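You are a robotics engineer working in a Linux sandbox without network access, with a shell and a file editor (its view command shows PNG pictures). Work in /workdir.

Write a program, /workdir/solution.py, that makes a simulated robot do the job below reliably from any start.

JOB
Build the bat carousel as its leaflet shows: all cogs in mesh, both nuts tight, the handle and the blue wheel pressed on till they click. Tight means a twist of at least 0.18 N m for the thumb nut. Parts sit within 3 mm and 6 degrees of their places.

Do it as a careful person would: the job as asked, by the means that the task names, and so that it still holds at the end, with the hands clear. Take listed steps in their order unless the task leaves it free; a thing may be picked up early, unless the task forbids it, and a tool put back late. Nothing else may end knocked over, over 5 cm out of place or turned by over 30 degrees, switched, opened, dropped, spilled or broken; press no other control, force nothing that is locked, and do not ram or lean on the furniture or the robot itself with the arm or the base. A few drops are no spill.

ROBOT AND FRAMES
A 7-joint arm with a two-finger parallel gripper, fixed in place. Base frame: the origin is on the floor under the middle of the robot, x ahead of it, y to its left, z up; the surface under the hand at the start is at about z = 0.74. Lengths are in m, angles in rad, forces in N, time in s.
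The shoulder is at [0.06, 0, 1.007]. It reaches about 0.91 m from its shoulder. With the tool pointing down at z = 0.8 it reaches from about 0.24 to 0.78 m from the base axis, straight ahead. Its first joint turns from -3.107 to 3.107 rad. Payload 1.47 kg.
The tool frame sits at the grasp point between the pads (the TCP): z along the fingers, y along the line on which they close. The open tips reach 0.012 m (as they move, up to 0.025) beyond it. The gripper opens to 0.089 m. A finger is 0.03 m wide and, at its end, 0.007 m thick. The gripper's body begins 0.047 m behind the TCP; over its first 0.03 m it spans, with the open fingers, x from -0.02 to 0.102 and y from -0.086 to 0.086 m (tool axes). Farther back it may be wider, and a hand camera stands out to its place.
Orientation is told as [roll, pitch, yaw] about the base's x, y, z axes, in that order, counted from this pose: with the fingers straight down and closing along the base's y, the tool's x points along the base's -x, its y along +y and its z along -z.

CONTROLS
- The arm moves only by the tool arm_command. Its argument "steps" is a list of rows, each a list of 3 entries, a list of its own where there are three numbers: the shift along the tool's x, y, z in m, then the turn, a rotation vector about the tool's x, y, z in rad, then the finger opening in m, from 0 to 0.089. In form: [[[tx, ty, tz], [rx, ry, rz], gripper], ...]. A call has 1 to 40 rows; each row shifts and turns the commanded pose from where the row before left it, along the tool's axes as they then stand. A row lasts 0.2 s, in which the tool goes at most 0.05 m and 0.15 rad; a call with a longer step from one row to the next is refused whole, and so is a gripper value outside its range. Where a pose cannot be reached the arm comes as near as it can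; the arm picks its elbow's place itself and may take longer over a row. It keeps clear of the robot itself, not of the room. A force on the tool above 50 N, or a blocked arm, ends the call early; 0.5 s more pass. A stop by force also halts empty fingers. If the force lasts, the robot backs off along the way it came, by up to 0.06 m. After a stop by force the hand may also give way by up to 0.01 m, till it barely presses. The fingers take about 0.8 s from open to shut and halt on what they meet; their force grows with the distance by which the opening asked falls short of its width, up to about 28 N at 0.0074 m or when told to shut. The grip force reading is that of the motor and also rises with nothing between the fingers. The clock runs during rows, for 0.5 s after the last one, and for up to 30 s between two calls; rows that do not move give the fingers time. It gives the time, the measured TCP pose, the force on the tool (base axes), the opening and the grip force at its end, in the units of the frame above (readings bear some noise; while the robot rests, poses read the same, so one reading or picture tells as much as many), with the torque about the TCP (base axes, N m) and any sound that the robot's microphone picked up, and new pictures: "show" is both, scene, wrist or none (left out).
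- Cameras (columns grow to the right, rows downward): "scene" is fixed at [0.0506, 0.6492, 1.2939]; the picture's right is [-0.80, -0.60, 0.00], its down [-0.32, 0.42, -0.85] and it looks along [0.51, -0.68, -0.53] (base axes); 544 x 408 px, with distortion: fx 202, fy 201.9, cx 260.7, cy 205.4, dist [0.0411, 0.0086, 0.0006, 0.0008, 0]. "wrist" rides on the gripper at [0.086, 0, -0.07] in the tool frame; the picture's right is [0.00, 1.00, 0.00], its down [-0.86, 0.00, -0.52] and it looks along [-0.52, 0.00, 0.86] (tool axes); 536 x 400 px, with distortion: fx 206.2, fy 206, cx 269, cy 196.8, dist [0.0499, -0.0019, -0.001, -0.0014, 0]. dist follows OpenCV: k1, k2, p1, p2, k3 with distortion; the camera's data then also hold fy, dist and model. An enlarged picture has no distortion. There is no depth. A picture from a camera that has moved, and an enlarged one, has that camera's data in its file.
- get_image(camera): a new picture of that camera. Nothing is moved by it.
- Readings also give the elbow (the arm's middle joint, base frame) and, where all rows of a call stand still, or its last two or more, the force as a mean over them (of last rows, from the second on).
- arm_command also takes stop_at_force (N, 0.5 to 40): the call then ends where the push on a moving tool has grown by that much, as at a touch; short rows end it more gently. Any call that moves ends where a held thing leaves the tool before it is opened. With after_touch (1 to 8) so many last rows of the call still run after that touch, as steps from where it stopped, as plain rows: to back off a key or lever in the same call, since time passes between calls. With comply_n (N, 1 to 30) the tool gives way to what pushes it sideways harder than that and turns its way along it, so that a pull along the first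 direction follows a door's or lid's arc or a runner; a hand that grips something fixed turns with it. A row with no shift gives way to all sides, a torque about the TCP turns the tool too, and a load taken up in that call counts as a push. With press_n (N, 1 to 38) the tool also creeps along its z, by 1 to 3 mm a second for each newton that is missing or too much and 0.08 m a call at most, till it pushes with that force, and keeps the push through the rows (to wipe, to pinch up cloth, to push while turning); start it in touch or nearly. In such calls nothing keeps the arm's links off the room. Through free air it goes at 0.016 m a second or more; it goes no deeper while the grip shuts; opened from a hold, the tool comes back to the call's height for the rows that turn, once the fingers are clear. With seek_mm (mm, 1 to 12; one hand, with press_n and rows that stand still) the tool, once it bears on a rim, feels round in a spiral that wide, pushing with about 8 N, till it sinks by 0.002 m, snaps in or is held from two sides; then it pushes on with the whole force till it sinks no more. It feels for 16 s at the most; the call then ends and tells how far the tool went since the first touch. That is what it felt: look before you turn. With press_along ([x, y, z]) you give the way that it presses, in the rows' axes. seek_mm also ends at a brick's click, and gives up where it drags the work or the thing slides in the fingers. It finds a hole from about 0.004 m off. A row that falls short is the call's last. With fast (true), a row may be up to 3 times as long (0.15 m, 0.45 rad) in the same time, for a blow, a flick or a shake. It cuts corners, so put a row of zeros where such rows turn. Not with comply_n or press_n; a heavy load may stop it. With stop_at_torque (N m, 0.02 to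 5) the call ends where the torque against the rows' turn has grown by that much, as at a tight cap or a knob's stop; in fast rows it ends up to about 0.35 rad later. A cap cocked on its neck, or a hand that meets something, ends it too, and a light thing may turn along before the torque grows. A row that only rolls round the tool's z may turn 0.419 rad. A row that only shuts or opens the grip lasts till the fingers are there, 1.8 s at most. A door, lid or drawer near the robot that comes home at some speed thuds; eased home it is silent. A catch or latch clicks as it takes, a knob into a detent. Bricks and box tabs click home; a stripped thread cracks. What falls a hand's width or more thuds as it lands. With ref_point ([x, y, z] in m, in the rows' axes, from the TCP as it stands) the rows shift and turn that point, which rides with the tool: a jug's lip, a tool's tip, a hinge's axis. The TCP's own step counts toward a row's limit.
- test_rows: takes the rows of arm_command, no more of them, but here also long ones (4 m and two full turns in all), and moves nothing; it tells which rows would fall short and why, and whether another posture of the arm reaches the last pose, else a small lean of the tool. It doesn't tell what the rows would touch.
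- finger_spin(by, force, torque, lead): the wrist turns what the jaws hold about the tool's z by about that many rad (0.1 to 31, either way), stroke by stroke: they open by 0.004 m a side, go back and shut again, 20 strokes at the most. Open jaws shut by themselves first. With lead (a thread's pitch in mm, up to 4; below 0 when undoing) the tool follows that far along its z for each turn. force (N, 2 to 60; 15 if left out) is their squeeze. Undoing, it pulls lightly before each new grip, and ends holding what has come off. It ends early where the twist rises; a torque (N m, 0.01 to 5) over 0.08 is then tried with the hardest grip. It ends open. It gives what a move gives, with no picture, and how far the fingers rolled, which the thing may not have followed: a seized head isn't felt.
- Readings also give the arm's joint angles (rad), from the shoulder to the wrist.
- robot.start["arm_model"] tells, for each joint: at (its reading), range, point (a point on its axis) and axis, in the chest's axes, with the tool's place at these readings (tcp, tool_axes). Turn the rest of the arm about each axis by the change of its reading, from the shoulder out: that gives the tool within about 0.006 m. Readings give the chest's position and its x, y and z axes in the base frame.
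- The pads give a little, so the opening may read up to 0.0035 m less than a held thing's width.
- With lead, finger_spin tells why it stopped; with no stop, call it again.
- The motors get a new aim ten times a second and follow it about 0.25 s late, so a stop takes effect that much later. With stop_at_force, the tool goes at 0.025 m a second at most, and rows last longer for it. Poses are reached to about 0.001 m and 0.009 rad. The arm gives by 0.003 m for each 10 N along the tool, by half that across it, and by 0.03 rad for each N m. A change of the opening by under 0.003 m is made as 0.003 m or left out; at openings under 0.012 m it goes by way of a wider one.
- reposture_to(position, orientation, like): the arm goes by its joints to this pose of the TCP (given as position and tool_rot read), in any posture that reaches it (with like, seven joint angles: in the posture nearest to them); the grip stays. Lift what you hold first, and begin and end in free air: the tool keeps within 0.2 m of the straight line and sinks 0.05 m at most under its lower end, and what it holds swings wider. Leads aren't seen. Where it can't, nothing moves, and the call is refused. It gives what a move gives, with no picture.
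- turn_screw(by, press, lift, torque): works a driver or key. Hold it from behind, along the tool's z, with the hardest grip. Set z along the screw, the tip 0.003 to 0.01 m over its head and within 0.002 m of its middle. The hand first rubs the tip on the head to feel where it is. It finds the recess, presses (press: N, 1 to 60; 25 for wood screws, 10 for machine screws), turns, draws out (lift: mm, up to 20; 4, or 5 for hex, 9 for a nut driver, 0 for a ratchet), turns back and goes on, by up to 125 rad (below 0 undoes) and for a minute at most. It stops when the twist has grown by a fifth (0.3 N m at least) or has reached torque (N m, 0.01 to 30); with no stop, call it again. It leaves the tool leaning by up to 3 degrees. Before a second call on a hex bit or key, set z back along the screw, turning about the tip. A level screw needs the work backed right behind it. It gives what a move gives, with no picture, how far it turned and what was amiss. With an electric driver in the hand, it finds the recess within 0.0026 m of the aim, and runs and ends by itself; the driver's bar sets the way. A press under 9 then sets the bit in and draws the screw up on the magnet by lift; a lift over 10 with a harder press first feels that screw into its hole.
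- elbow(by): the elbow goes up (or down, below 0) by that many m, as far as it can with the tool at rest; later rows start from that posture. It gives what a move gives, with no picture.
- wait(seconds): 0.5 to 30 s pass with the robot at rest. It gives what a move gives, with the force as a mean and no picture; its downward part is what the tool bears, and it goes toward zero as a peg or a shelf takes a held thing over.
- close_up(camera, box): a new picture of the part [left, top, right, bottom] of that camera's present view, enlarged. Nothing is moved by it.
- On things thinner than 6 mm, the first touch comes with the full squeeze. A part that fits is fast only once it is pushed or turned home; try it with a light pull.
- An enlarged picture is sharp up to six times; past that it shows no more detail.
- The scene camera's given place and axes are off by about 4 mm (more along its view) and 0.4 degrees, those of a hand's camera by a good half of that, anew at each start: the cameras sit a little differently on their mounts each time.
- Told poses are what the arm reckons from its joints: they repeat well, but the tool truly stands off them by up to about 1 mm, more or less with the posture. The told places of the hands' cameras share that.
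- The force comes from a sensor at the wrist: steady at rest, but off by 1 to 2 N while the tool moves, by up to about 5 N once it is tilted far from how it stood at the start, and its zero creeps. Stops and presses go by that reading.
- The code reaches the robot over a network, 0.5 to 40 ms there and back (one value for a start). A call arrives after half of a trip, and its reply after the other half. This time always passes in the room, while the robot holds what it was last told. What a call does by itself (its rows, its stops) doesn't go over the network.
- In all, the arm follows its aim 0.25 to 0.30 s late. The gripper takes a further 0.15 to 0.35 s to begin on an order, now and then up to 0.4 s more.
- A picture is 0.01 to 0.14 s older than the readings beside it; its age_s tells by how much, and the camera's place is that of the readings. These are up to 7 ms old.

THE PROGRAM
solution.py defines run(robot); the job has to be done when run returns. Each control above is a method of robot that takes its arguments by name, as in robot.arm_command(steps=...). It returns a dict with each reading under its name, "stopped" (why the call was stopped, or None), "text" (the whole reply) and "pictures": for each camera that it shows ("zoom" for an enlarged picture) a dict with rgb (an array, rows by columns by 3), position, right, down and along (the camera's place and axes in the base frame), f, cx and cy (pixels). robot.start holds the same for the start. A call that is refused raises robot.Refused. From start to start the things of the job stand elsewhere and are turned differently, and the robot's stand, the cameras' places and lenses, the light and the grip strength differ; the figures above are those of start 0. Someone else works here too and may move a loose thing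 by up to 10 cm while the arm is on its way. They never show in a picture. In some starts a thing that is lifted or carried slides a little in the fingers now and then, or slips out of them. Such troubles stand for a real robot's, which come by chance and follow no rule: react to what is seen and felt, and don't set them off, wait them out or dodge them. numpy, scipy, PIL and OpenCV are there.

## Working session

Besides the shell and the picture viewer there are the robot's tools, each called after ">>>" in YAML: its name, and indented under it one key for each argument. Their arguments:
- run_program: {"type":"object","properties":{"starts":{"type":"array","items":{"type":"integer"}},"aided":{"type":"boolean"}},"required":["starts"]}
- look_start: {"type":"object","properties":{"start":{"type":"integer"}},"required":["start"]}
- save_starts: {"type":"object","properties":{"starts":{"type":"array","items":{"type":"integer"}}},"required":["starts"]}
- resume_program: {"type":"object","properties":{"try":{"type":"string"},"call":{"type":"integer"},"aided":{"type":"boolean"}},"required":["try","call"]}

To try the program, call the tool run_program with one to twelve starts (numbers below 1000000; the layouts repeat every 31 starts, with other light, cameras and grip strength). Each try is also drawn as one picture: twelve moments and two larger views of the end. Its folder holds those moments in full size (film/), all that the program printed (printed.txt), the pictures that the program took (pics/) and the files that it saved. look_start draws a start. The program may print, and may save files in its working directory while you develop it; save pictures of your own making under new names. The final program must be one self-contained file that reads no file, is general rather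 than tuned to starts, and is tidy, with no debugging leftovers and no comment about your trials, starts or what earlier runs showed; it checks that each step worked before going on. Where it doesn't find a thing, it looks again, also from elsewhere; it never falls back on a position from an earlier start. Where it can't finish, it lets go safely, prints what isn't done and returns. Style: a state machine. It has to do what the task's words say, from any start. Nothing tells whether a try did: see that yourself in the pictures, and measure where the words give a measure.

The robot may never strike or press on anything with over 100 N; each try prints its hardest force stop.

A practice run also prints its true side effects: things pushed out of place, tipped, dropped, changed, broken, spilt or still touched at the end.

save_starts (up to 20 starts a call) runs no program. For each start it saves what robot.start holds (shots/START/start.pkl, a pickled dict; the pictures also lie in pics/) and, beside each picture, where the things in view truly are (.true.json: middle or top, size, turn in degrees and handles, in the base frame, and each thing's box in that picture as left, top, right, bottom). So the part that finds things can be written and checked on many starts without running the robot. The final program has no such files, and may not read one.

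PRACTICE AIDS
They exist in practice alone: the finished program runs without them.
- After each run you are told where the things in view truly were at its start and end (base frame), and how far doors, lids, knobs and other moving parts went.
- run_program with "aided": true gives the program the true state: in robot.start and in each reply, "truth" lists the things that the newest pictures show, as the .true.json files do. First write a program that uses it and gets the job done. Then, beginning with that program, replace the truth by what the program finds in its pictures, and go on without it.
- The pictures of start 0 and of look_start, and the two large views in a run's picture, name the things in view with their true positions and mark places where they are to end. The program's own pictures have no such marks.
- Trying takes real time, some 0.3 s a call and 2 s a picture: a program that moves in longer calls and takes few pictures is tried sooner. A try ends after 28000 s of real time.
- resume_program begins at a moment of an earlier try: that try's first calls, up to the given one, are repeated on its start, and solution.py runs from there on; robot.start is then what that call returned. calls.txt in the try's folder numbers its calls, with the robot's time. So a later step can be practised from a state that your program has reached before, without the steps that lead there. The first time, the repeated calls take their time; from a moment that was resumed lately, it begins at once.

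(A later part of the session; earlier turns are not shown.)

```bash
cd /workdir; cat src/25_world.py src/35_plan.py
```

```text
# ---------------------------------------------------------------- keeping clear of things

FLOOR_MARGIN = 0.4 * MM                 # of fingers that are let down gently


def boxes(rows):
    """Low and high corners, in m, of boxes given as (x0, x1, y0, y1, z0, z1) in mm."""
    return np.array(rows, float).reshape(-1, 3, 2).transpose(0, 2, 1) * MM


def clearance(points, corners):
    """The least distance from the points to the boxes."""
    if len(points) == 0:
        return 1.0
    outside = np.maximum(np.maximum(corners[:, :1] - points, points - corners[:, 1:]), 0)
    return math.sqrt(np.einsum("ijk,ijk->ij", outside, outside).min())


class Hand:
    """The fingers, the gripper, its camera and the wrist as boxes in the tool frame."""

    def __init__(self, opening):
        g, t = opening / 2 / MM, tip_reach(opening) / MM
        finger = [(-15.2, 15.2, g, g + 6.5, t - 38, t), (-8, 8, g + 3, g + 13.5, t - 45, t - 8),
                  (-14, 14, g + 2, g + 17, t - 60, t - 39), (-8, 8, g + 2, g + 30, t - 70, t - 48),
                  (-8, 8, g + 2, g + 48, t - 85, t - 55)]
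        fingers = finger + [(x0, x1, -y1, -y0, z0, z1) for x0, x1, y0, y1, z0, z1 in finger]
        body = [(-22, 32, -52, 52, -130, -44), (-62, -22, -18, 18, -130, -78), (32, 74, -20, 20, -115, -80),
                (72, 110, -22, 22, -105, -60), (-50, 50, -50, 50, -300, -100)]
        self.boxes = boxes(fingers + body)
        self.corners = np.concatenate([list(itertools.product(*box.T)) for box in self.boxes])
        self.hull = self.corners[ConvexHull(self.corners).vertices]
        self.tips = self.corners[self.corners[:, 2] == self.corners[:, 2].max()]
        self.screen = Mesh([block(*box) for box in fingers + body[:1]], 50.0)
        self.points = np.concatenate([Mesh([block(*box) for box in group], spacing).points
                                      for group, spacing in ((fingers, 12.0), (body, 40.0))] + [self.corners])

    def free_run(self, tool, way, points):
        """How far the hand can go from a pose, in a direction, before it touches any of the points."""
        crossings = (self.boxes[:, :, None] - tool.local(points)) / (1e-9 - way @ tool.R)
        enter, leave = crossings.min(1).max(-1), crossings.max(1).min(-1)
        return enter[np.maximum(enter, 0) < leave].min(initial=1)

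    @staticmethod
    @functools.cache
    def of_size(millimetres):
        return Hand(millimetres * MM)

    @staticmethod
    def at(opening):
        return Hand.of_size(round(min(opening, WIDE_OPEN) / MM))


class World:
    """The board, what stands on it and round it."""

    SLABS = boxes([(-2000, 2000, -2000, 2000, -200, TABLE_TOP), (-332, 332, -77, 227, -200, BOARD_TOP),
                   (-124.2, 124.2, -49.5, 49.5, -200, 0)])
    SHEET = boxes([(-214, 214, -2, 305, -150, 2)])
    POSTS = np.concatenate([PLINTH.surface(3 * MM), FIXTURES.surface(3 * MM)])
    POSTS = POSTS[np.abs(POSTS[:, 2]) > 0.5 * MM]

    def __init__(self, site):
        self.site = site
        self.leaflet = site @ Pose((0, 0.245, TABLE_TOP * MM), turn(X * LEAFLET_LEAN))
        self.clutter = np.zeros((0, 3))
        self.things = []

    def level(self, height):
        return self.site.p[2] + height * MM

    def floor(self, points):
        """The height of the table, the board or the plinth at points."""
        p = self.site.local(points)[..., None, :2]
        under = np.all((p > self.SLABS[:, 0, :2]) & (p < self.SLABS[:, 1, :2]), -1)
        return self.site.p[2] + np.where(under, self.SLABS[:, 1, 2], TABLE_TOP * MM).max(-1)

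    def cloud(self, without=None):
        """Points on all that stands in the way."""
        clouds = [thing.cloud for thing in self.things if thing is not without]
        return np.concatenate(clouds + [self.site(self.POSTS), self.clutter])

    def screens(self, without=None):
        """What may hide a thing from the camera."""
        return [(thing.mesh, thing.pose) for thing in self.things if thing is not without] \
            + [(PLINTH, self.site), (FIXTURES, self.site)]

    def is_scenery(self, eye, point):
        """Whether what is seen at a point is the leaflet or clutter, or lies off the table's working area."""
        x, y, _ = self.site.local(point)
        behind = self.leaflet.local([point + unit(point - eye) * 0.03])
        return (abs(x) > 0.6 or not -0.29 < y < 0.42 or LEAFLET.hides(behind, self.leaflet.local(eye))[0]
                or np.linalg.norm(self.clutter - point, axis=1).min(initial=1) < 0.014)

    def is_taken(self, point):
        """Whether a point lies on a known thing or a post."""
        clouds = [thing.cloud for thing in self.things] + [self.site(self.POSTS[self.POSTS[:, 2] > 0])]
        return np.linalg.norm((np.concatenate(clouds) - point)[:, :2], axis=1).min() < 5 * MM

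    def can_rest(self, thing):
        """Whether a thing could lie like that: borne by something, and not sunk into it."""
        height = self.heights(thing)
        borne = height.min() < 3 * MM or cKDTree(self.cloud()).query(thing.cloud)[0].min() < 3 * MM
        apart = all(math.dist(thing.middle, other.middle) > 8 * MM for other in self.things)
        return borne and apart and np.mean(height < -3 * MM) < 0.06

    def heights(self, thing):
        """How high a thing's points lie above the floor."""
        cloud = thing.cloud
        return cloud[:, 2] - self.floor(cloud)

    def is_free(self, tool, hand, cloud, margin, load=None):
        """Whether the hand, and a box of load in it, keep the margin to everything."""
        corners, points = hand.boxes, hand.points
        if load is not None:
            corners = np.concatenate([corners, load[None]])
            points = np.concatenate([points, list(itertools.product(*load.T))])
        points = tool(points)
        low = points[points[:, 2] < self.site.p[2] + margin]
        if clearance(self.site.local(low), self.SLABS) < (FLOOR_MARGIN if margin < 10 * MM else margin):
            return False
        if clearance(self.leaflet.local(points), self.SHEET) < margin + 3 * MM:
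            return False
        near = tool.local(cloud[cloud[:, 2] > points[:, 2].min() - margin])
        near = near[np.all((near > corners[:, 0].min(0) - margin) & (near < corners[:, 1].max(0) + margin), 1)]
        return clearance(near, corners) >= margin


# ---------------------------------------------------------------- planning grips and ways

class Trouble(Exception):
    """Something didn't go as planned."""


# Where the pads may close on a part: the width there and the ends of the line that they touch, in mm;
# the direction of closing; the turns about the part's axis that are as good, in degrees; and a price.
ROUND = np.arange(0, 360, 15)
HUB = (15.9, (0, 0, 8), (0, 0, 22), Y, ROUND)
SHAFT = (9.9, (0, 0, 22), (0, 0, 50), Y, ROUND)
GRIPS = {
    **{kind: [(*SHAFT, 0)] * (kind in SHAFTS.values()) + [(*HUB, 0.3 * (kind in SHAFTS.values()))]
       + [(3 * teeth + 5.2, (0, 0, 0), (0, 0, 8), Y, np.arange(teeth) * 360 / teeth - 90, 2.5)]
       for kind, teeth in TEETH.items()},
    "spacer": [(17.9, (0, 0, 0), (0, 0, 25), Y, ROUND, 0), (24.8, (-9, 0, 12.5), (9, 0, 12.5), Z, [0], 1)],
    "bridge": [(21.9, (x, 0, 0), (x, 0, 8), Y, [0], abs(x) / 15) for x in (0, -35, 35, -80, 80)]
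    + [(7.8, (0, -11, 4), (0, 11, 4), Z, [0], 1)],
    "nut": [(26.9, (0, 0, 4.8), (0, 0, 13.8), Y, ROUND[1::2], 0), (13.8, (-8, 0, 7), (8, 0, 7), Z, [0], 1)],
    "handle": [(17.8, (0, 0, 0), (0, 0, 14), Y, [0], 0), (38.3, (10.25, 0, 6), (10.25, 0, 14), X, [-7, 0, 7], 1),
               (13.9, (-8, 0, 7), (8, 0, 7), Z, [0], 1), (29.8, (18.5, 0, 15), (27.5, 0, 15), Z, [0], 1.5)],
    "wheel": [(57.5, (0, 0, 23.2), (0, 0, 37.8), Y, ROUND + 7.5, 0), (16, (0, 0, 0), (0, 0, 23), Y, ROUND, 1)],
    "bat": [(6, (0, 0, 19.5), (0, 0, 31.5), Y, [0], 0), (33.6, (0, -2.4, 37.6), (0, 2.4, 37.6), X, [0, 180], 2)]
    + [(5.7, (0, 0, 0), (0, 0, 26), turn(Z * a * DEG) @ X, [0], 1) for a in np.arange(0, 180, 22.5)],
}
PITCHES = np.r_[np.arange(-60, 61, 7.5), np.arange(75, 181, 15), np.arange(-165, -60, 15)]
DEPTHS, SIDES = np.r_[np.arange(-4, 14, 1.2), np.arange(14, 30, 2)], (-10, -5, 0, 5, 10)
HOVER, NUDGE = 45 * MM, 36 * MM


@dataclasses.dataclass
class Plan:
    """How a part is to be taken, and where it goes."""
    hold: Pose                          # the tool in the part's frame
    width: float
    opening: float
    place: Pose
    cost: float


def placings(length, pitch):
    """Where the middle of a touching line may lie on the pad, as depth and side in mm, and the length touched.

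    Round parts would be wedged under the pad's very edge; a thin ridge is just taken with its end or corner.
    """
    cos, sin = math.cos(pitch * DEG), math.sin(pitch * DEG)
    if length < 6:
        return [(up * cos, np.sign(sin) * (up * abs(sin) - 15), up + 2) for up in (1.5, 2.1) if cos > 0]
    line, found = np.linspace(-length / 2, length / 2, 40), []
    for depth, side in itertools.product(DEPTHS, SIDES):
        deep, across = depth - line * cos, side - line * sin
        found.append((depth, side, length * np.mean((np.abs(across) < 13.5) & (deep > 1) & (deep < 33))))
    return [placing for placing in found if placing[2] > 3]


@functools.cache
def holds(kind):
    """Every way of holding a part: the tool's places and axes in its frame, the widths and the prices."""
    places, axes, widths, costs = [], [], [], []
    for width, start, end, closing, ways, price in GRIPS[kind]:
        hand, tip = Hand.at((width + 4) * MM), tip_reach(width * MM)
        middle, down = np.add(start, end) / 2 * MM, unit(np.subtract(start, end))
        spins = turn(Z * np.array(ways)[:, None] * DEG)
        for across, pitch in itertools.product([closing] if len(ways) > 3 else [closing, -closing], PITCHES):
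            R = np.c_[np.cross(across, down), across, down] @ turn(Y * pitch * DEG)
            for depth, side, touch in placings(math.dist(start, end), pitch):
                hold = Pose(middle - R @ (side * MM, 0, tip - depth * MM), R)
                if clearance(hold.local(CLOUDS[kind]), hand.boxes) > 1.4 * MM:
                    cost = price + 0.3 * max(0, 9 - touch) + 0.04 * max(0, 24 - touch) + 0.03 * abs(side)
                    places.append(middle + spins @ (hold.p - middle))
                    axes.append(spins @ R)
                    widths += [width * MM] * len(ways)
                    costs += [cost + 0.01 * abs(depth - 10)] * len(ways)
    return np.concatenate(places), np.concatenate(axes), np.array(widths), np.array(costs)


class Planner:
    def __init__(self, arm, world):
        self.arm, self.world, self.kinematics = arm, world, arm.kinematics
        self.barred = []                # tool poses at which taking a part has failed

    def awkwardness(self, places, axes):
        """A price for each of many tool poses; infinite for those that are plainly out of reach."""
        out = unit((places - self.kinematics.shoulder) * [1, 1, 0])
        lean = np.arccos(np.clip(-axes[:, 2, 2], -1, 1)) / DEG
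        outward = np.sum(axes[:, :, 2] * out, 1)
        flat = axes[:, :2, 0] + axes[:, 1::-1, 1] * [-1, 1]
        twist = np.arccos(np.clip(np.sum(unit(flat) * out[:, :2], 1), -1, 1))
        wrist = np.linalg.norm(places - 0.247 * axes[:, :, 2] - self.kinematics.shoulder, axis=1)
        cost = 0.015 * lean + 0.0004 * lean ** 2 + 0.1 * twist + 0.5 * np.maximum(0, -outward)
        return np.where((lean < 68) & (twist < 2.8) & (wrist < 0.725), cost, np.inf)

    def reaches(self, poses):
        """Whether the arm gets through the poses, clear of its limits, its own body and a straight wrist."""
        joints = None
        for pose in poses:
            joints = self.kinematics.solve(pose, joints)
            if joints is None or abs(joints[6]) > 2.75 or joints[5] < 0.3:
                return False
            hand = pose(Hand.at(WIDE_OPEN).points) - self.kinematics.shoulder
            if np.linalg.norm(hand[:, :2], axis=1).min() < 0.16:
                return False
        return True

    def suits(self, tool, openings, cloud, margin, rise):
        """Whether the hand can work at a pose with these openings, and rise or draw back from there."""
        return (all(self.world.is_free(tool, Hand.at(opening), cloud, margin) for opening in openings)
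                and self.reaches([tool, tool.shifted(-tool.axis * (HOVER + 5 * MM)), tool.shifted(Z * rise)]))

    def stances(self, kind, poses):
        """The hand's lean in each hold, infinite where it meets the floor: a table, and its row for each pose."""
        offsets, axes, widths, _ = holds(kind)
        around = np.array([(x, y, 0) for x in (-20, 20) for y in (-20, 20)]) * MM
        grounds = [np.r_[pose.R[2], pose.p[2] - self.world.floor(pose.p + around).min()] for pose in poses]
        grounds, rows = np.unique(np.round(grounds, 4), axis=0, return_inverse=True)
        table = []
        for *up, height in grounds:
            ups, lowest = up @ axes, offsets @ up + height
            for width in np.unique(widths):
                lowest[widths == width] += (ups[widths == width] @ Hand.at(width).hull.T).min(1)
            table.append(np.where(lowest > FLOOR_MARGIN, np.arccos(np.clip(-ups[:, 2], -1, 1)) / DEG, np.inf))
        return np.array(table), rows.ravel()

    def transfer(self, thing, places, margin, most_lean, rise):
        """The best plan that takes a thing to one of the places, given with their prices, or None."""
        offsets, axes, widths, costs = holds(thing.kind)
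        cloud = self.world.cloud(without=thing)
        places_p = np.array([place.p for place, _ in places])
        places_R = np.array([place.R for place, _ in places])
        prices = np.array([price for _, price in places])
        leans, rows = self.stances(thing.kind, [place for place, _ in places])
        leaning = np.where(leans > most_lean, np.inf, 0.02 * leans + 0.0004 * leans ** 2)
        tools_p, tools_R = thing.pose(offsets), thing.pose.R @ axes
        costs = costs + self.awkwardness(tools_p, tools_R)
        costs[np.isinf(self.stances(thing.kind, [thing.pose])[0][0])] = np.inf
        for tool in self.barred:
            is_near = np.linalg.norm(tools_p - tool.p, axis=1) < 0.02
            costs += 2.0 * (is_near & (np.sum(tools_R * tool.R, (1, 2)) > 2.8))
        hopes = costs + np.min([row + prices[rows == k].min() for k, row in enumerate(leaning)], 0)
        verdicts = {}

        def suits(tool, *openings, margin, rise):
            key = (*np.round(tool.p / MM), *np.round(tool.R.ravel() * 8), *openings)
            if key not in verdicts:
                verdicts[key] = self.suits(tool, openings, cloud, margin, rise)
            return verdicts[key]

        for index in np.argsort(hopes):
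            if hopes[index] == np.inf or len(verdicts) > 2500:
                break
            hold, width = Pose(offsets[index], axes[index]), widths[index]
            opening = width + 2 * margin + 4 * MM
            if not suits(thing.pose @ hold, width, opening, margin=margin, rise=HOVER + 10 * MM):
                continue
            extra = prices + leaning[rows, index] + self.awkwardness(places_p + places_R @ hold.p, places_R @ hold.R)
            for k in np.argsort(extra)[:np.isfinite(extra).sum()]:
                if suits(places[k][0] @ hold, width, width + 6 * MM, margin=1.5 * MM, rise=rise):
                    return Plan(hold, width, opening, places[k][0], costs[index] + extra[k])
        return None

    def best_transfer(self, thing, places, most_lean, rise):
        """Weigh plans with more room round the fingers against plainer ones with less."""
        best = None
        for margin, price in ((5 * MM, 0), (2.5 * MM, 0.5), (1.2 * MM, 1.5)):
            plan = places and self.transfer(thing, places, margin, most_lean, rise)
            if plan and (best is None or plan.cost + price < best.cost):
                best = dataclasses.replace(plan, cost=plan.cost + price)
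            if best and best.cost < 1.5 + price:
                break
        return best

    def ways_out(self, thing):
        """Level directions that lead a part away from other things, the best first."""
        points, cloud = thing.cloud, self.world.cloud(without=thing)
        tree, chart = cKDTree(cloud), cKDTree(cloud[:, :2])

        def room(way):
            stages = [points + way * distance * MM for distance in (7, 17, 35)]
            passage = sum(np.log(tree.query(stage)[0].clip(MM, 0.03)).mean() for stage in stages)
            climb = max(0, self.world.floor(stages[-1]).max() - points[:, 2].min() - 2 * MM)
            return passage + 30 * chart.query(stages[-1].mean(0)[:2])[0] - 300 * climb

        return sorted(turn(Z * ROUND[:, None] * DEG) @ X, key=room, reverse=True)[:15]

    def nudge(self, thing):
        """A pose of the shut finger tips behind a part or over it, the way out, and whether they are over it."""
        hand, cloud, ways = Hand.at(0), self.world.cloud(without=thing), self.ways_out(thing)
        points = thing.cloud[np.argsort(np.linalg.norm(thing.cloud - thing.middle, axis=1))[:1500]]
        spots = np.c_[points[:, :2], np.maximum(points[:, 2] - 3 * MM, self.world.floor(points) + MM)]
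        spots = spots[spots[:, 2] < points[:, 2] - MM]
        spots = spots[np.unique(np.round(spots / (6 * MM)), axis=0, return_index=True)[1]]
        spots = sorted(spots, key=lambda spot: math.dist(spot[:2], thing.middle[:2]) + spot[2])[:30]
        manners = (False, True) if len(self.barred) % 2 else (True, False)
        for is_over, way, lean, spot, quarter in itertools.product(manners, ways, (0, 20, 40), spots, range(4)):
            coming = -Z if is_over else way
            R = tool_axes(math.atan2(way[1], way[0]) + quarter * math.pi / 2, np.cross(Z, ways[0]) * lean * DEG)
            tips = hand.tips @ R.T
            tool = Pose(spot - np.r_[tips.mean(0)[:2], tips[:, 2].min()] - coming * 0.3, R)
            tool = tool.shifted(coming * (hand.free_run(tool, coming, points) - 3 * MM))
            if (math.dist(tool.p, spot) < 0.08 and all(math.dist(tool.p, other.p) > 6 * MM for other in self.barred)
                    and all(self.world.is_free(tool.shifted(way * k * NUDGE / 3), hand, cloud, MM) for k in range(4))
                    and hand.free_run(tool, -tool.axis, points) > HOVER and self.suits(tool, [], cloud, MM, HOVER)):
                return tool, way, is_over
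        raise Trouble(f"the {thing.kind} can't be reached")

    def free_spots(self, thing):
        """Level spots with room for the hand, where a part can be set down to be taken anew; the best first."""
        tree = cKDTree(np.concatenate([self.world.cloud(without=thing), self.world.site(PLINTH.points)])[:, :2])
        spots = []
        for x, y in itertools.product(range(-280, 281, 20), (-165, -145, -125, -30, -10, 10, 30, 50, 70)):
            point = self.world.site(np.array([x, y, 0]) * MM)
            point[2] = self.world.floor(point)
            room = tree.query(point[:2])[0] - thing.mesh.radius
            reach = math.dist(point[:2], self.kinematics.shoulder[:2])
            if room > 25 * MM and point[2] < self.world.level(-1):
                cost = 30 * max(0, 0.075 - room) + 5 * abs(reach - 0.52) + math.dist(point, thing.middle)
                spots.append((cost, point))
        chosen = []
        for _, point in sorted(spots, key=lambda spot: spot[0]):
            if all(math.dist(point, other) > 0.08 for other in chosen):
                chosen.append(point)
        return chosen[:3]

    def way(self, goal, opening, held=None, load=None):
        """Poses that lead to a goal: up, across above everything, and down."""
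        def raised(pose, level):
            out = (pose.p - self.kinematics.shoulder) * [1, 1, 0]
            rise = max(0, level - pose.p[2])
            return pose.shifted(Z * rise - unit(out) * (0.35 * rise if np.linalg.norm(out) > 0.64 else 0))

        start, hand, cloud = self.arm.aim, Hand.at(opening), self.world.cloud(without=held)
        for level in np.arange(min(start.p[2], goal.p[2]), 1.1, 0.015):
            up, over = raised(start, level), raised(goal, level)
            across = self.arm.between(up, over)
            ends = [self.arm.between(a, b, 0.03) if math.dist(a.p, b.p) > MM else []
                    for a, b in ((start, up), (over, goal))]
            if (all(self.world.is_free(pose, hand, cloud, 18 * MM, load) for pose in [up] + across)
                    and self.reaches((ends[0] + across + ends[1])[1:])):
                return ends[0] + across + ends[1]
        raise Trouble("no free way for the arm")
```

```bash
cd /workdir; cat src/70_job.py
```

```text
# ---------------------------------------------------------------- handling a part

class Handler:
    """Takes a part, carries it and lets it down, and keeps track of how it sits in the fingers."""

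    def __init__(self, scout):
        self.scout, self.arm, self.eye, self.world = scout, scout.arm, scout.eye, scout.world
        self.thing = None               # the part that is held
        self.grip = None                # its pose in the tool frame
        self.width = 0.0                # its width between the pads

    def is_holding(self):
        return self.thing is not None and max(self.width - 5 * MM, 1.2 * MM) < self.arm.gap < self.width + 3 * MM

    def approach(self, tool):
        """Come in along the fingers, gently. Tells whether the hand got there."""
        arm = self.arm
        arm.glide(arm.line(tool.shifted(-tool.axis * 0.03), 0.02))
        arm.follow(arm.line(tool, 3 * MM) + [tool] * 2, stop_at_force=5)
        return math.dist(arm.pose.p, tool.p) < 2.5 * MM

    def withdraw(self):
        """Draw the hand back along its fingers."""
        aim = self.arm.aim
        self.arm.glide([aim.shifted(-aim.axis * back * MM) for back in (4, 12, 26, 45)])

    def touch_floor(self):
        """Feel for the floor beside a thin part, and rise by as much as the tips will come down as they close."""
        arm = self.arm
        if not arm.follow(arm.line(arm.aim.shifted(-Z * 5 * MM), MM), stop_at_force=2):
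            growth = tip_reach(self.width) - tip_reach(arm.gap)
            arm.follow([arm.aim.shifted(-Z * growth * arm.aim.axis[2])] * 2)

    def take(self, thing, plan):
        """Close the fingers on a part and lift it."""
        arm = self.arm
        self.thing, self.width = thing, plan.width
        if np.median(self.world.heights(thing)) < 4.5 * MM:
            self.touch_floor()
        self.grip = arm.pose.inverse() @ thing.pose
        self.grip.p[1] -= (self.grip @ plan.hold).p[1]
        arm.set_opening(max(0, plan.width - 12 * MM))
        if not self.is_holding():
            self.release()
            raise Trouble(f"the fingers missed the {thing.kind}")
        if not arm.follow([arm.aim.shifted(Z * rise * MM) for rise in (2, 5, 10, 15)], stop_at_force=12):
            if self.is_holding():
                self.release()
            raise Trouble(f"the {thing.kind} didn't come up")
        arm.glide([arm.aim.shifted(Z * rise * MM) for rise in (15, 35)])
        self.measure()

    def measure(self):
        """See how the part sits in the fingers.

        One picture doesn't tell depth, so a part either sits as deep as before or has slid straight down.
        """
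        thing, mesh = self.thing, self.thing.mesh
        thing.pose = self.arm.pose @ self.grip
        if not self.is_holding():
            raise Trouble(f"the {thing.kind} has slipped out")
        view = self.eye.look(thing.middle, mesh.radius + 6 * MM)
        tool, before = view.tool, view.tool @ self.grip
        across = tool.R[:, 1]
        down = unit(across * across[2] - Z)
        pads = Pose(tool((0, 0, tip_reach(self.width) - 8 * MM)), np.c_[np.cross(across, down), across, down])
        starts = [pads @ Pose(Z * slide * MM, turn(Y * pivot * DEG)) @ pads.inverse() @ before
                  for slide in (0, 3, 6, 9) for pivot in (-20, -10, 0, 10, 20)]
        slid = best_fit([view], mesh, starts, (2, 1, 0.5), (0.15, 0.5, 5, 2, 8, 5), pads.R)
        kept = fit([view], mesh, before, (2, 1, 0.5), (1, 0.5, 0.1, 2, 4, 5), tool.R)
        is_kept = (math.dist(kept(mesh.middle), before(mesh.middle)) < 1.2 * MM
                   and evidence([view], mesh, kept) > 0.75 * evidence([view], mesh, slid))
        thing.pose = kept if is_kept else slid
        if thing.kind == "wheel" and thing.pose.tilt < 10 * DEG:
            thing.pose = squared([view], thing.kind, thing.pose)
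        note("grip", "kept" if is_kept else "SLID", tool.R.T @ (thing.middle - before(mesh.middle)) / MM, tool.R.T @ turn_of(thing.pose.R @ before.R.T) / DEG)
        if not self.scout.is_shown(thing, [view], 0.33, 0.45):
            raise Trouble(f"the {thing.kind} isn't seen in the fingers")
        self.grip = tool.inverse() @ thing.pose

    def tool_at(self, place, above=0.0):
        """The tool's pose with the part so far above a place."""
        return place.shifted(Z * above) @ self.grip.inverse()

    def carry(self, place, above):
        corners = self.grip(self.thing.mesh.corners)
        load = np.array([corners.min(0), corners.max(0)])
        self.scout.travel(self.tool_at(place, above), held=self.thing, load=load)

    def lower(self, level, force):
        """Let the part down, a little past a level, till it bears on something. Returns the height left."""
        goal = self.arm.aim.shifted(Z * (level - 3 * MM - (self.arm.aim @ self.grip).p[2]))
        self.arm.follow(self.arm.line(goal, 1.25 * MM) + [goal], stop_at_force=force)
        self.thing.pose = self.arm.pose @ self.grip
        if not self.is_holding():
            raise Trouble(f"the {self.thing.kind} has slipped out")
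        note("   left", (self.thing.pose.p[2] - level) / MM)
        return self.thing.pose.p[2] - level

    def slide_on(self, level):
        """Let the part down onto its pin or into its hole; where it bears on a rim, feel for the way in."""
        left = self.lower(level, 4)
        while left > 2 * MM:
            self.arm.press(8, seek_mm=3)
            before, left = left, self.lower(level, 4)
            if left > max(before - 1.5 * MM, 2 * MM):
                return False
        return True

    def dab_in(self, level, spread):
        """Dab the part down at spots on a spiral till it finds its hole; rubbing would drag the wheel round."""
        first = self.arm.aim
        for k in range(1, 15):
            if self.lower(level, 2) < 6 * MM:
                return self.lower(level, 4) < 2 * MM
            aside = turn(Z * 2.4 * k) @ X * spread * math.sqrt(k)
            self.arm.follow([Pose(np.r_[self.arm.aim.p[:2], first.p[2]], first.R)] + [first.shifted(aside)] * 2)
        return False

    def release(self):
        self.thing.pose, self.thing = self.arm.pose @ self.grip, None
        self.arm.set_opening(max(self.width, self.arm.gap) + 6 * MM)
        self.withdraw()


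# ---------------------------------------------------------------- the job

MOST_TRIES = 20                         # for each step of the leaflet
MOST_COST = 15                          # of a plan that is worth trying
THREAD_LEAD = 1.25
TIGHT = (0.26, 0.21)                    # twists to ask for, at first and if the fingers slip at that
PUSHES = (8, 14, 20, 26, 32, 38)
DRIFT = 0.9 * MM                        # the arm bends outward by this from one push to the next


class State(enum.Enum):
    SURVEY = "survey"
    CHOOSE = "choose"
    PICK = "pick"
    NUDGE = "nudge"
    SET_DOWN = "set_down"
    PUT_ON = "put_on"
    CHECK = "check"
    TIGHTEN = "tighten"
    PRESS = "press"
    TICK_OFF = "tick_off"
    FIND = "find"
    RECOVER = "recover"
    INSPECT = "inspect"
    GIVE_UP = "give_up"
    DONE = "done"


class Goal(enum.Enum):
    """Where a part may be taken in one move, the best first."""
    SEAT = enum.auto()
    UPRIGHT = enum.auto()
    SEAT_ASLANT = enum.auto()
    SIDE = enum.auto()
    AS_IT_LIES = enum.auto()
    ANYHOW = enum.auto()


class Builder:
    """The state machine: each state is a method that returns the next state."""

    def __init__(self, robot):
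        self.arm = Arm(robot)
        self.scout = Scout(self.arm)
        self.world = self.planner = self.carousel = self.handler = None
        self.thing = self.plan = None   # the part being worked on, and how
        self.direct = False             # whether the plan ends on the part's seat
        self.tries = collections.Counter()      # for each step of the leaflet
        self.spins = collections.Counter()      # tries at tightening, likewise

    @property
    def step(self):
        return len(self.carousel.parts) if self.carousel else -1

    def run(self, state=State.SURVEY):
        while state is not State.DONE:
            try:
                state = getattr(self, state.value)()
            except (Trouble, self.arm.robot.Refused) as trouble:
                print(f"{state.value}: {trouble}")
                state = State.DONE if state is State.GIVE_UP else State.RECOVER
            if state in (State.CHOOSE, State.RECOVER):
                self.tries[self.step] += 1
                if self.tries[self.step] > MOST_TRIES:
                    state = State.GIVE_UP

    # -- states

    def survey(self):
        side = -1 if self.tries[self.step] % 2 else 1
        survey = self.scout.sweep(side)
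        if not self.scout.find_site(survey):
            raise Trouble("the plinth isn't found")
        self.world, self.planner = self.scout.world, self.scout.planner
        self.carousel, self.handler = Carousel(self.world), Handler(self.scout)
        self.scout.take_stock(survey, side, LOOKS, at_home=True)
        return State.CHOOSE

    def choose(self):
        """Take the leaflet's next step: choose a part for it and a way to hold it."""
        kind, self.thing = self.carousel.next_kind, None
        if kind is None:
            return State.INSPECT
        loose = [thing for thing in self.world.things if thing.kind == kind and thing not in self.carousel.parts]
        if not loose:
            return State.FIND
        for self.thing in loose:
            if self.carousel.seat_of(self.thing):
                return self.securing_state()
        loose.sort(key=lambda thing: math.dist(thing.middle, self.carousel.seats(kind)[0][0].p))
        for goal, self.thing in itertools.product(Goal, loose):
            self.plan, self.direct = self.plan_move(goal), goal in (Goal.SEAT, Goal.SEAT_ASLANT)
            if self.plan:
                return State.PICK
        return State.NUDGE

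    def pick(self):
        thing, plan = self.thing, self.plan
        tool = thing.pose @ plan.hold
        self.planner.barred.append(tool)
        self.scout.travel(tool.shifted(-tool.axis * HOVER), plan.opening)
        if not self.scout.refit(thing, [thing.pose], (2, 2, 0.1, 0.5, 0.5, 4)):
            return State.FIND
        if not self.handler.approach(thing.pose @ plan.hold):
            self.handler.withdraw()
            raise Trouble(f"the fingers met something on their way to the {thing.kind}")
        self.handler.take(thing, plan)
        self.planner.barred.pop()
        return State.PUT_ON if self.direct else State.SET_DOWN

    def nudge(self):
        """No grip fits where the part lies: push it, or drag it under the finger tips, into the open."""
        arm = self.arm
        tool, way, is_over = self.planner.nudge(self.thing)
        self.planner.barred.append(tool)
        self.scout.travel(tool.shifted(-tool.axis * HOVER), 0)
        arm.set_opening(0)
        self.handler.approach(tool)
        if is_over:
            arm.press(3)
            arm.press(3, arm.line(arm.aim.shifted(way * NUDGE), 3 * MM))
        else:
            arm.follow(arm.line(arm.aim.shifted(way * NUDGE), 4 * MM), stop_at_force=6)
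        self.thing.pose = self.thing.pose.shifted((arm.pose.p - tool.p) * [0.5, 0.5, 0])
        self.handler.withdraw()
        return State.FIND

    def set_down(self):
        """Put the part down on a free spot, to take it anew."""
        place = self.plan.place
        self.handler.carry(place, 22 * MM)
        self.handler.lower(place.p[2] - 4 * MM, 2)
        self.handler.release()
        self.thing.pose.p[2] = place.p[2]
        is_there = self.scout.refit(self.thing, [self.thing.pose], (2, 2, 0.1, 3, 3, 6))
        return State.CHOOSE if is_there and turned(self.thing.pose, place) < 10 * DEG else State.FIND

    def put_on(self):
        """Bring the part over its seat, and let it down onto it."""
        handler, arm, plan, kind = self.handler, self.arm, self.plan, self.thing.kind
        slide, arm.has_clicked = (FITS[kind][0] - FITS[kind][1]) * MM, False
        for attempt in range(6):
            handler.carry(plan.place, slide + 28 * MM)
            handler.measure()
            self.measure_site(plan.place.p, 0.09)
            self.measure_base(kind)
            plan.place = self.nearest_seat(slide)
            arm.glide(arm.line(handler.tool_at(plan.place, slide + 8 * MM), 0.02))
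            arm.follow(arm.line(handler.tool_at(plan.place, slide + 2.5 * MM), 0.02))
            level = plan.place.p[2]
            if handler.dab_in(level, (0.6 + 0.1 * attempt) * MM) if kind == "bat" else handler.slide_on(level):
                handler.release()
                return State.CHECK
            rise = handler.tool_at(plan.place, slide + 8 * MM).p[2] - arm.aim.p[2]
            arm.follow(arm.line(arm.aim.shifted(Z * rise), 0.01))
            if kind == "wheel":         # its square socket is hidden, and may lie in any of three ways
                handler.grip = handler.grip.spun(120 * DEG)
                plan.place = self.nearest_seat(slide)
        raise Trouble(f"the {kind} doesn't go onto its seat")

    def check(self):
        """See whether the part has stayed on its seat."""
        if self.thing.kind == "bat":
            self.measure_base("bat")
        if not self.scout.refit(self.thing, [self.thing.pose, self.plan.place], (0.7, 0.7, 2, 1, 1, 6)):
            return State.FIND
        return self.securing_state() if self.carousel.seat_of(self.thing) else State.FIND

    def tighten(self):
        """Spin the nut down its stud till the twist is well over what makes it tight."""
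        arm, nut = self.arm, self.thing
        seat = self.carousel.seat_of(nut)
        tool = self.overhead(np.r_[seat.p[:2], nut.pose.p[2] + 3.2 * MM], nut.pose.heading + ROUND[1::2] * DEG, 0.027)
        self.scout.travel(tool.shifted(Z * HOVER), 0.039)
        if not self.handler.approach(tool):
            self.handler.withdraw()
            raise Trouble("the fingers don't get round the nut")
        left = (nut.pose.p[2] - seat.p[2] + 2 * MM) / (THREAD_LEAD * MM) * 2 * math.pi
        self.spins[self.step] += 1
        torque, is_tight = TIGHT[self.spins[self.step] > 2], False
        while left > 0.5 and not is_tight:
            reply = arm.call("finger_spin", by=min(left, 31), lead=THREAD_LEAD, torque=torque, force=20)
            is_tight = "torque asked" in (reply["stopped"] or "")
            left = 0 if reply["stopped"] else left - max(abs(reply["fingers rolled"]), 3)
        arm.opening = arm.gap
        self.handler.withdraw()
        starts = [Pose(seat.p + Z * up * MM).spun(a * DEG) for up in (0, 3, 6) for a in (0, 10, 20)]
        if not self.scout.refit(nut, starts, (0.5, 0.5, 2, 1, 1, 6)):
            return State.FIND
        return State.TICK_OFF if is_tight and nut.pose.p[2] < seat.p[2] + 2 * MM else State.CHOOSE

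    def press(self):
        """Push the part home on its shaft with the shut finger tips, till it clicks."""
        arm, thing = self.arm, self.thing
        top = thing.pose(np.array(PUSH_POINTS[thing.kind]) * MM)
        headings = thing.pose.heading + (np.array([90, 270]) if thing.kind == "handle" else ROUND) * DEG
        tool = self.overhead(top, headings, 0)
        self.scout.travel(tool.shifted(Z * HOVER), 0)
        arm.set_opening(0)
        self.handler.approach(tool.shifted(-Z * 3 * MM))
        inward = -unit(tool.p * [1, 1, 0])
        for force in PUSHES:
            has_clicked = arm.has_clicked
            arm.press(force, arm.line(arm.aim.shifted(inward * DRIFT), DRIFT / 4))
            note("   tip z", (arm.pose.p[2] - tip_reach(0) - self.world.site.p[2]) / MM)
            if has_clicked:
                break
        seat = self.carousel.seat_of(thing)
        is_down = arm.pose.p[2] - tip_reach(0) < seat(np.array(PUSH_POINTS[thing.kind]) * MM)[2] + 1.3 * MM
        self.handler.withdraw()
        pressed = Pose(seat.p, turn(Z * thing.pose.heading))
        if not self.scout.refit(thing, [pressed], (1, 1, 0.5, 0.5, 0.5, 6)):
            return State.FIND
        return State.TICK_OFF if arm.has_clicked or is_down else State.CHOOSE

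    def tick_off(self):
        self.carousel.parts.append(self.thing)
        self.arm.has_clicked = False
        return State.CHOOSE

    def find(self):
        """Look for the part that is needed next."""
        near, thing, self.thing = None, self.thing, None
        if thing:
            self.world.things.remove(thing)
            near = thing.middle
        kind = self.carousel.next_kind
        self.scout.find_again(kind, near, [seat for seat, _ in self.carousel.seats(kind)])
        return State.CHOOSE

    def recover(self):
        """After trouble: put down what is held, get the hand clear, and look again."""
        if self.world is None:
            return State.SURVEY
        self.arm.follow([self.arm.pose] * 3)
        if self.handler.is_holding():
            self.put_aside()
        elif self.handler.thing:
            self.thing.pose, self.handler.thing = self.arm.pose @ self.handler.grip, None
        self.rise()
        if not self.planner.reaches([self.arm.aim]):
            self.arm.reposture(self.scout.station(self.arm.kinematics.bearing(self.arm.aim.p), 0.5, 1.05, 1))
        self.scout.go_and_see(self.world.site.p, 15)
        self.measure_site(self.world.site.p, 0.14)
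        return State.FIND if self.thing else State.CHOOSE

    def inspect(self):
        """See that the bats, which stand loose, are still in their holes; then leave the carousel."""
        self.scout.go_and_see(self.carousel.base("bat").middle + Z * 0.02, 15)
        self.measure_base("bat")
        for self.thing in self.carousel.all_of("bat"):
            self.carousel.parts.remove(self.thing)
            is_there = self.scout.refit(self.thing, [self.thing.pose], (0.7, 0.7, 0.5, 1, 1, 6))
            if not (is_there and self.carousel.seat_of(self.thing)):
                return State.FIND
            self.carousel.parts.append(self.thing)
        self.rise()
        print("The carousel is built.")
        return State.DONE

    def give_up(self):
        print("Not done:", ", ".join(KIT[max(self.step, 0):]))
        if self.handler and self.handler.is_holding():
            self.put_aside()
        self.rise()
        return State.DONE

    # -- what the states share

    def securing_state(self):
        """What is left to do for a part that is on its seat."""
        if self.thing.kind == "nut":
            return State.TIGHTEN
        return State.PRESS if self.thing.kind in SHAFTS else State.TICK_OFF

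    def plan_move(self, goal):
        """The plan that takes the part to a goal, or None; it is laid down where a better move can follow."""
        depth, rest, most_lean = FITS[self.thing.kind]
        most_lean = {Goal.SEAT: most_lean, Goal.UPRIGHT: 55}.get(goal, 61)
        places = self.places(goal)
        for _ in range(12):
            plan = self.planner.best_transfer(self.thing, places, most_lean, (depth - rest + 30) * MM)
            if plan is None or plan.cost > MOST_COST:
                break
            if goal not in (Goal.SIDE, Goal.AS_IT_LIES) or self.leads_on(plan.place, goal):
                return plan
            places = [(place, price) for place, price in places
                      if math.dist(place.p[:2], plan.place.p[:2]) > 0.03 or turned(place, plan.place) > 20 * DEG]
        return None

    def leads_on(self, place, goal):
        """Whether the part, once let go at a place, can be taken to a better goal."""
        thing, pose = self.thing, self.thing.pose
        thing.pose = place
        thing.pose = place.shifted(-Z * self.world.heights(thing).min())
        is_good = any(self.plan_move(better) for better in Goal if better.value < goal.value)
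        thing.pose = pose
        return is_good

    def places(self, goal):
        """The part's poses at a goal, with prices; on its side, it is best taken from left or right."""
        thing, places = self.thing, []
        if goal in (Goal.SEAT, Goal.SEAT_ASLANT):
            rest = FITS[thing.kind][1] * MM
            return [(seat.shifted(Z * rest), price) for seat, price in self.carousel.seats(thing.kind)]
        tipped, on_side = RIGHTING[thing.kind]
        for rank, spot in enumerate(self.planner.free_spots(thing)):
            if goal is Goal.UPRIGHT:
                places += [(pose, 0.3 * rank) for pose in upright_poses(thing.kind, spot)]
                if thing.pose.tilt > (tipped + 10) * DEG > 10 * DEG:
                    places += [(pose, 0.3 * rank + 2) for pose in lying_poses(thing, spot, tipped)]
            else:
                outward = unit(spot * [1, 1, 0])
                poses = lying_poses(thing, spot, on_side if goal is Goal.SIDE else None)
                places += [(pose, 0.3 * rank + 2 * abs(pose.axis @ outward + 0.3)) for pose in poses]
        falls = (0,) if goal is Goal.UPRIGHT and not tipped else (0, 6, 12)
        return [(pose.shifted(Z * fall * MM), price + 0.2 * fall) for pose, price in places for fall in falls]

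    def overhead(self, point, headings, opening):
        """The easiest free pose with the fingers straight down and their tips at a point."""
        tools = [Pose(point + Z * tip_reach(opening), tool_axes(heading)) for heading in headings]
        tools.sort(key=lambda tool: self.planner.awkwardness(tool.p[None], tool.R[None])[0])
        for tool in tools:
            if self.planner.suits(tool, [opening], self.world.cloud(self.thing), MM, HOVER):
                return tool
        raise Trouble(f"there is no room for the hand over the {self.thing.kind}")

    def nearest_seat(self, slide):
        """Of the ways in which the held part may sit on its seat, the one that the hand gets to most easily."""
        handler, kind = self.handler, self.thing.kind
        held, cloud = self.arm.pose @ handler.grip, self.world.cloud(self.thing)
        seats = [seat.shifted(Z * FITS[kind][1] * MM) for seat, _ in self.carousel.seats(kind)]
        for seat in sorted(seats, key=lambda pose: turned(pose, held)):
            if (math.dist(seat.p[:2], self.plan.place.p[:2]) < 15 * MM and angle(seat.axis, held.axis) < 40 * DEG
                    and self.planner.suits(handler.tool_at(seat), [handler.width], cloud, 0, slide + 30 * MM)):
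                return seat
        raise Trouble(f"the {kind} sits badly in the fingers")

    def measure_site(self, point, radius):
        """See where the plinth stands now; it is taken to have jumped only where that fits plainly better."""
        world = self.world
        views = [self.scout.eye.look(np.r_[point[:2], world.site.p[2]], radius, world.screens()[:-2])]
        settings = (2, 1, 0.5, 0.5), (1.5, 1.5, 0.05, 0.02, 0.02, 0.5)
        starts = [world.site.shifted(np.array([x, y, 0]) * MM) for x in (0, -3, 3) for y in (0, -3, 3)]
        site, jumped = fit(views, PLINTH, world.site, *settings), best_fit(views, PLINTH, starts, *settings)
        if evidence(views, PLINTH, jumped) > 1.15 * evidence(views, PLINTH, site) + 10:
            site = jumped
        note("site change", (site.p - world.site.p) / MM, (site.heading - world.site.heading) / DEG, np.array(match(views, PLINTH, site)), site is jumped)
        self.carousel.move(Pose(site.p, turn(Z * site.heading)))

    def measure_base(self, kind):
        """See how the part is turned that one of this kind has to meet."""
        base = self.carousel.base(kind)
        if base:
            view = self.scout.eye.look(base.middle, base.mesh.radius + 3 * MM, self.world.screens(base))
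            starts = [base.pose.spun(a * DEG) for a in (0, -7, 7, -14, 14)]
            pose = best_fit([view], base.mesh, starts, (1.5, 0.8, 0.5), (0.5, 0.5, 0.1, 0.3, 0.3, 5))
            note("base change", (pose.p - base.pose.p) / MM, (pose.heading - base.pose.heading) / DEG, np.array(match([view], base.mesh, pose)))
            self.carousel.turn(base, pose if kind in TEETH else squared([view], base.kind, pose))

    def put_aside(self):
        """Let the held part down on a free spot, as it is; if there is no way there, right below."""
        handler, thing = self.handler, self.handler.thing
        thing.pose = self.arm.pose @ handler.grip
        foot = np.r_[thing.middle[:2], thing.cloud[:, 2].min()]
        for spot in self.planner.free_spots(thing):
            try:
                handler.carry(thing.pose.shifted(spot - foot), 35 * MM)
                break
            except Trouble:
                continue
        thing.pose = self.arm.pose @ handler.grip
        handler.lower(thing.pose.p[2] - thing.cloud[:, 2].min() + self.world.level(TABLE_TOP - 5), 2)
        handler.release()

    def rise(self):
        """Take the hand up, well clear of everything."""
        aim = self.arm.aim
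        height = max(0, (self.world.level(200) if self.world else 1.0) - aim.p[2])
        self.arm.glide(self.arm.line(aim.shifted(Z * height - unit(aim.p * [1, 1, 0]) * 0.1 * height), 0.03))


def run(robot):
    Builder(robot).run()
```

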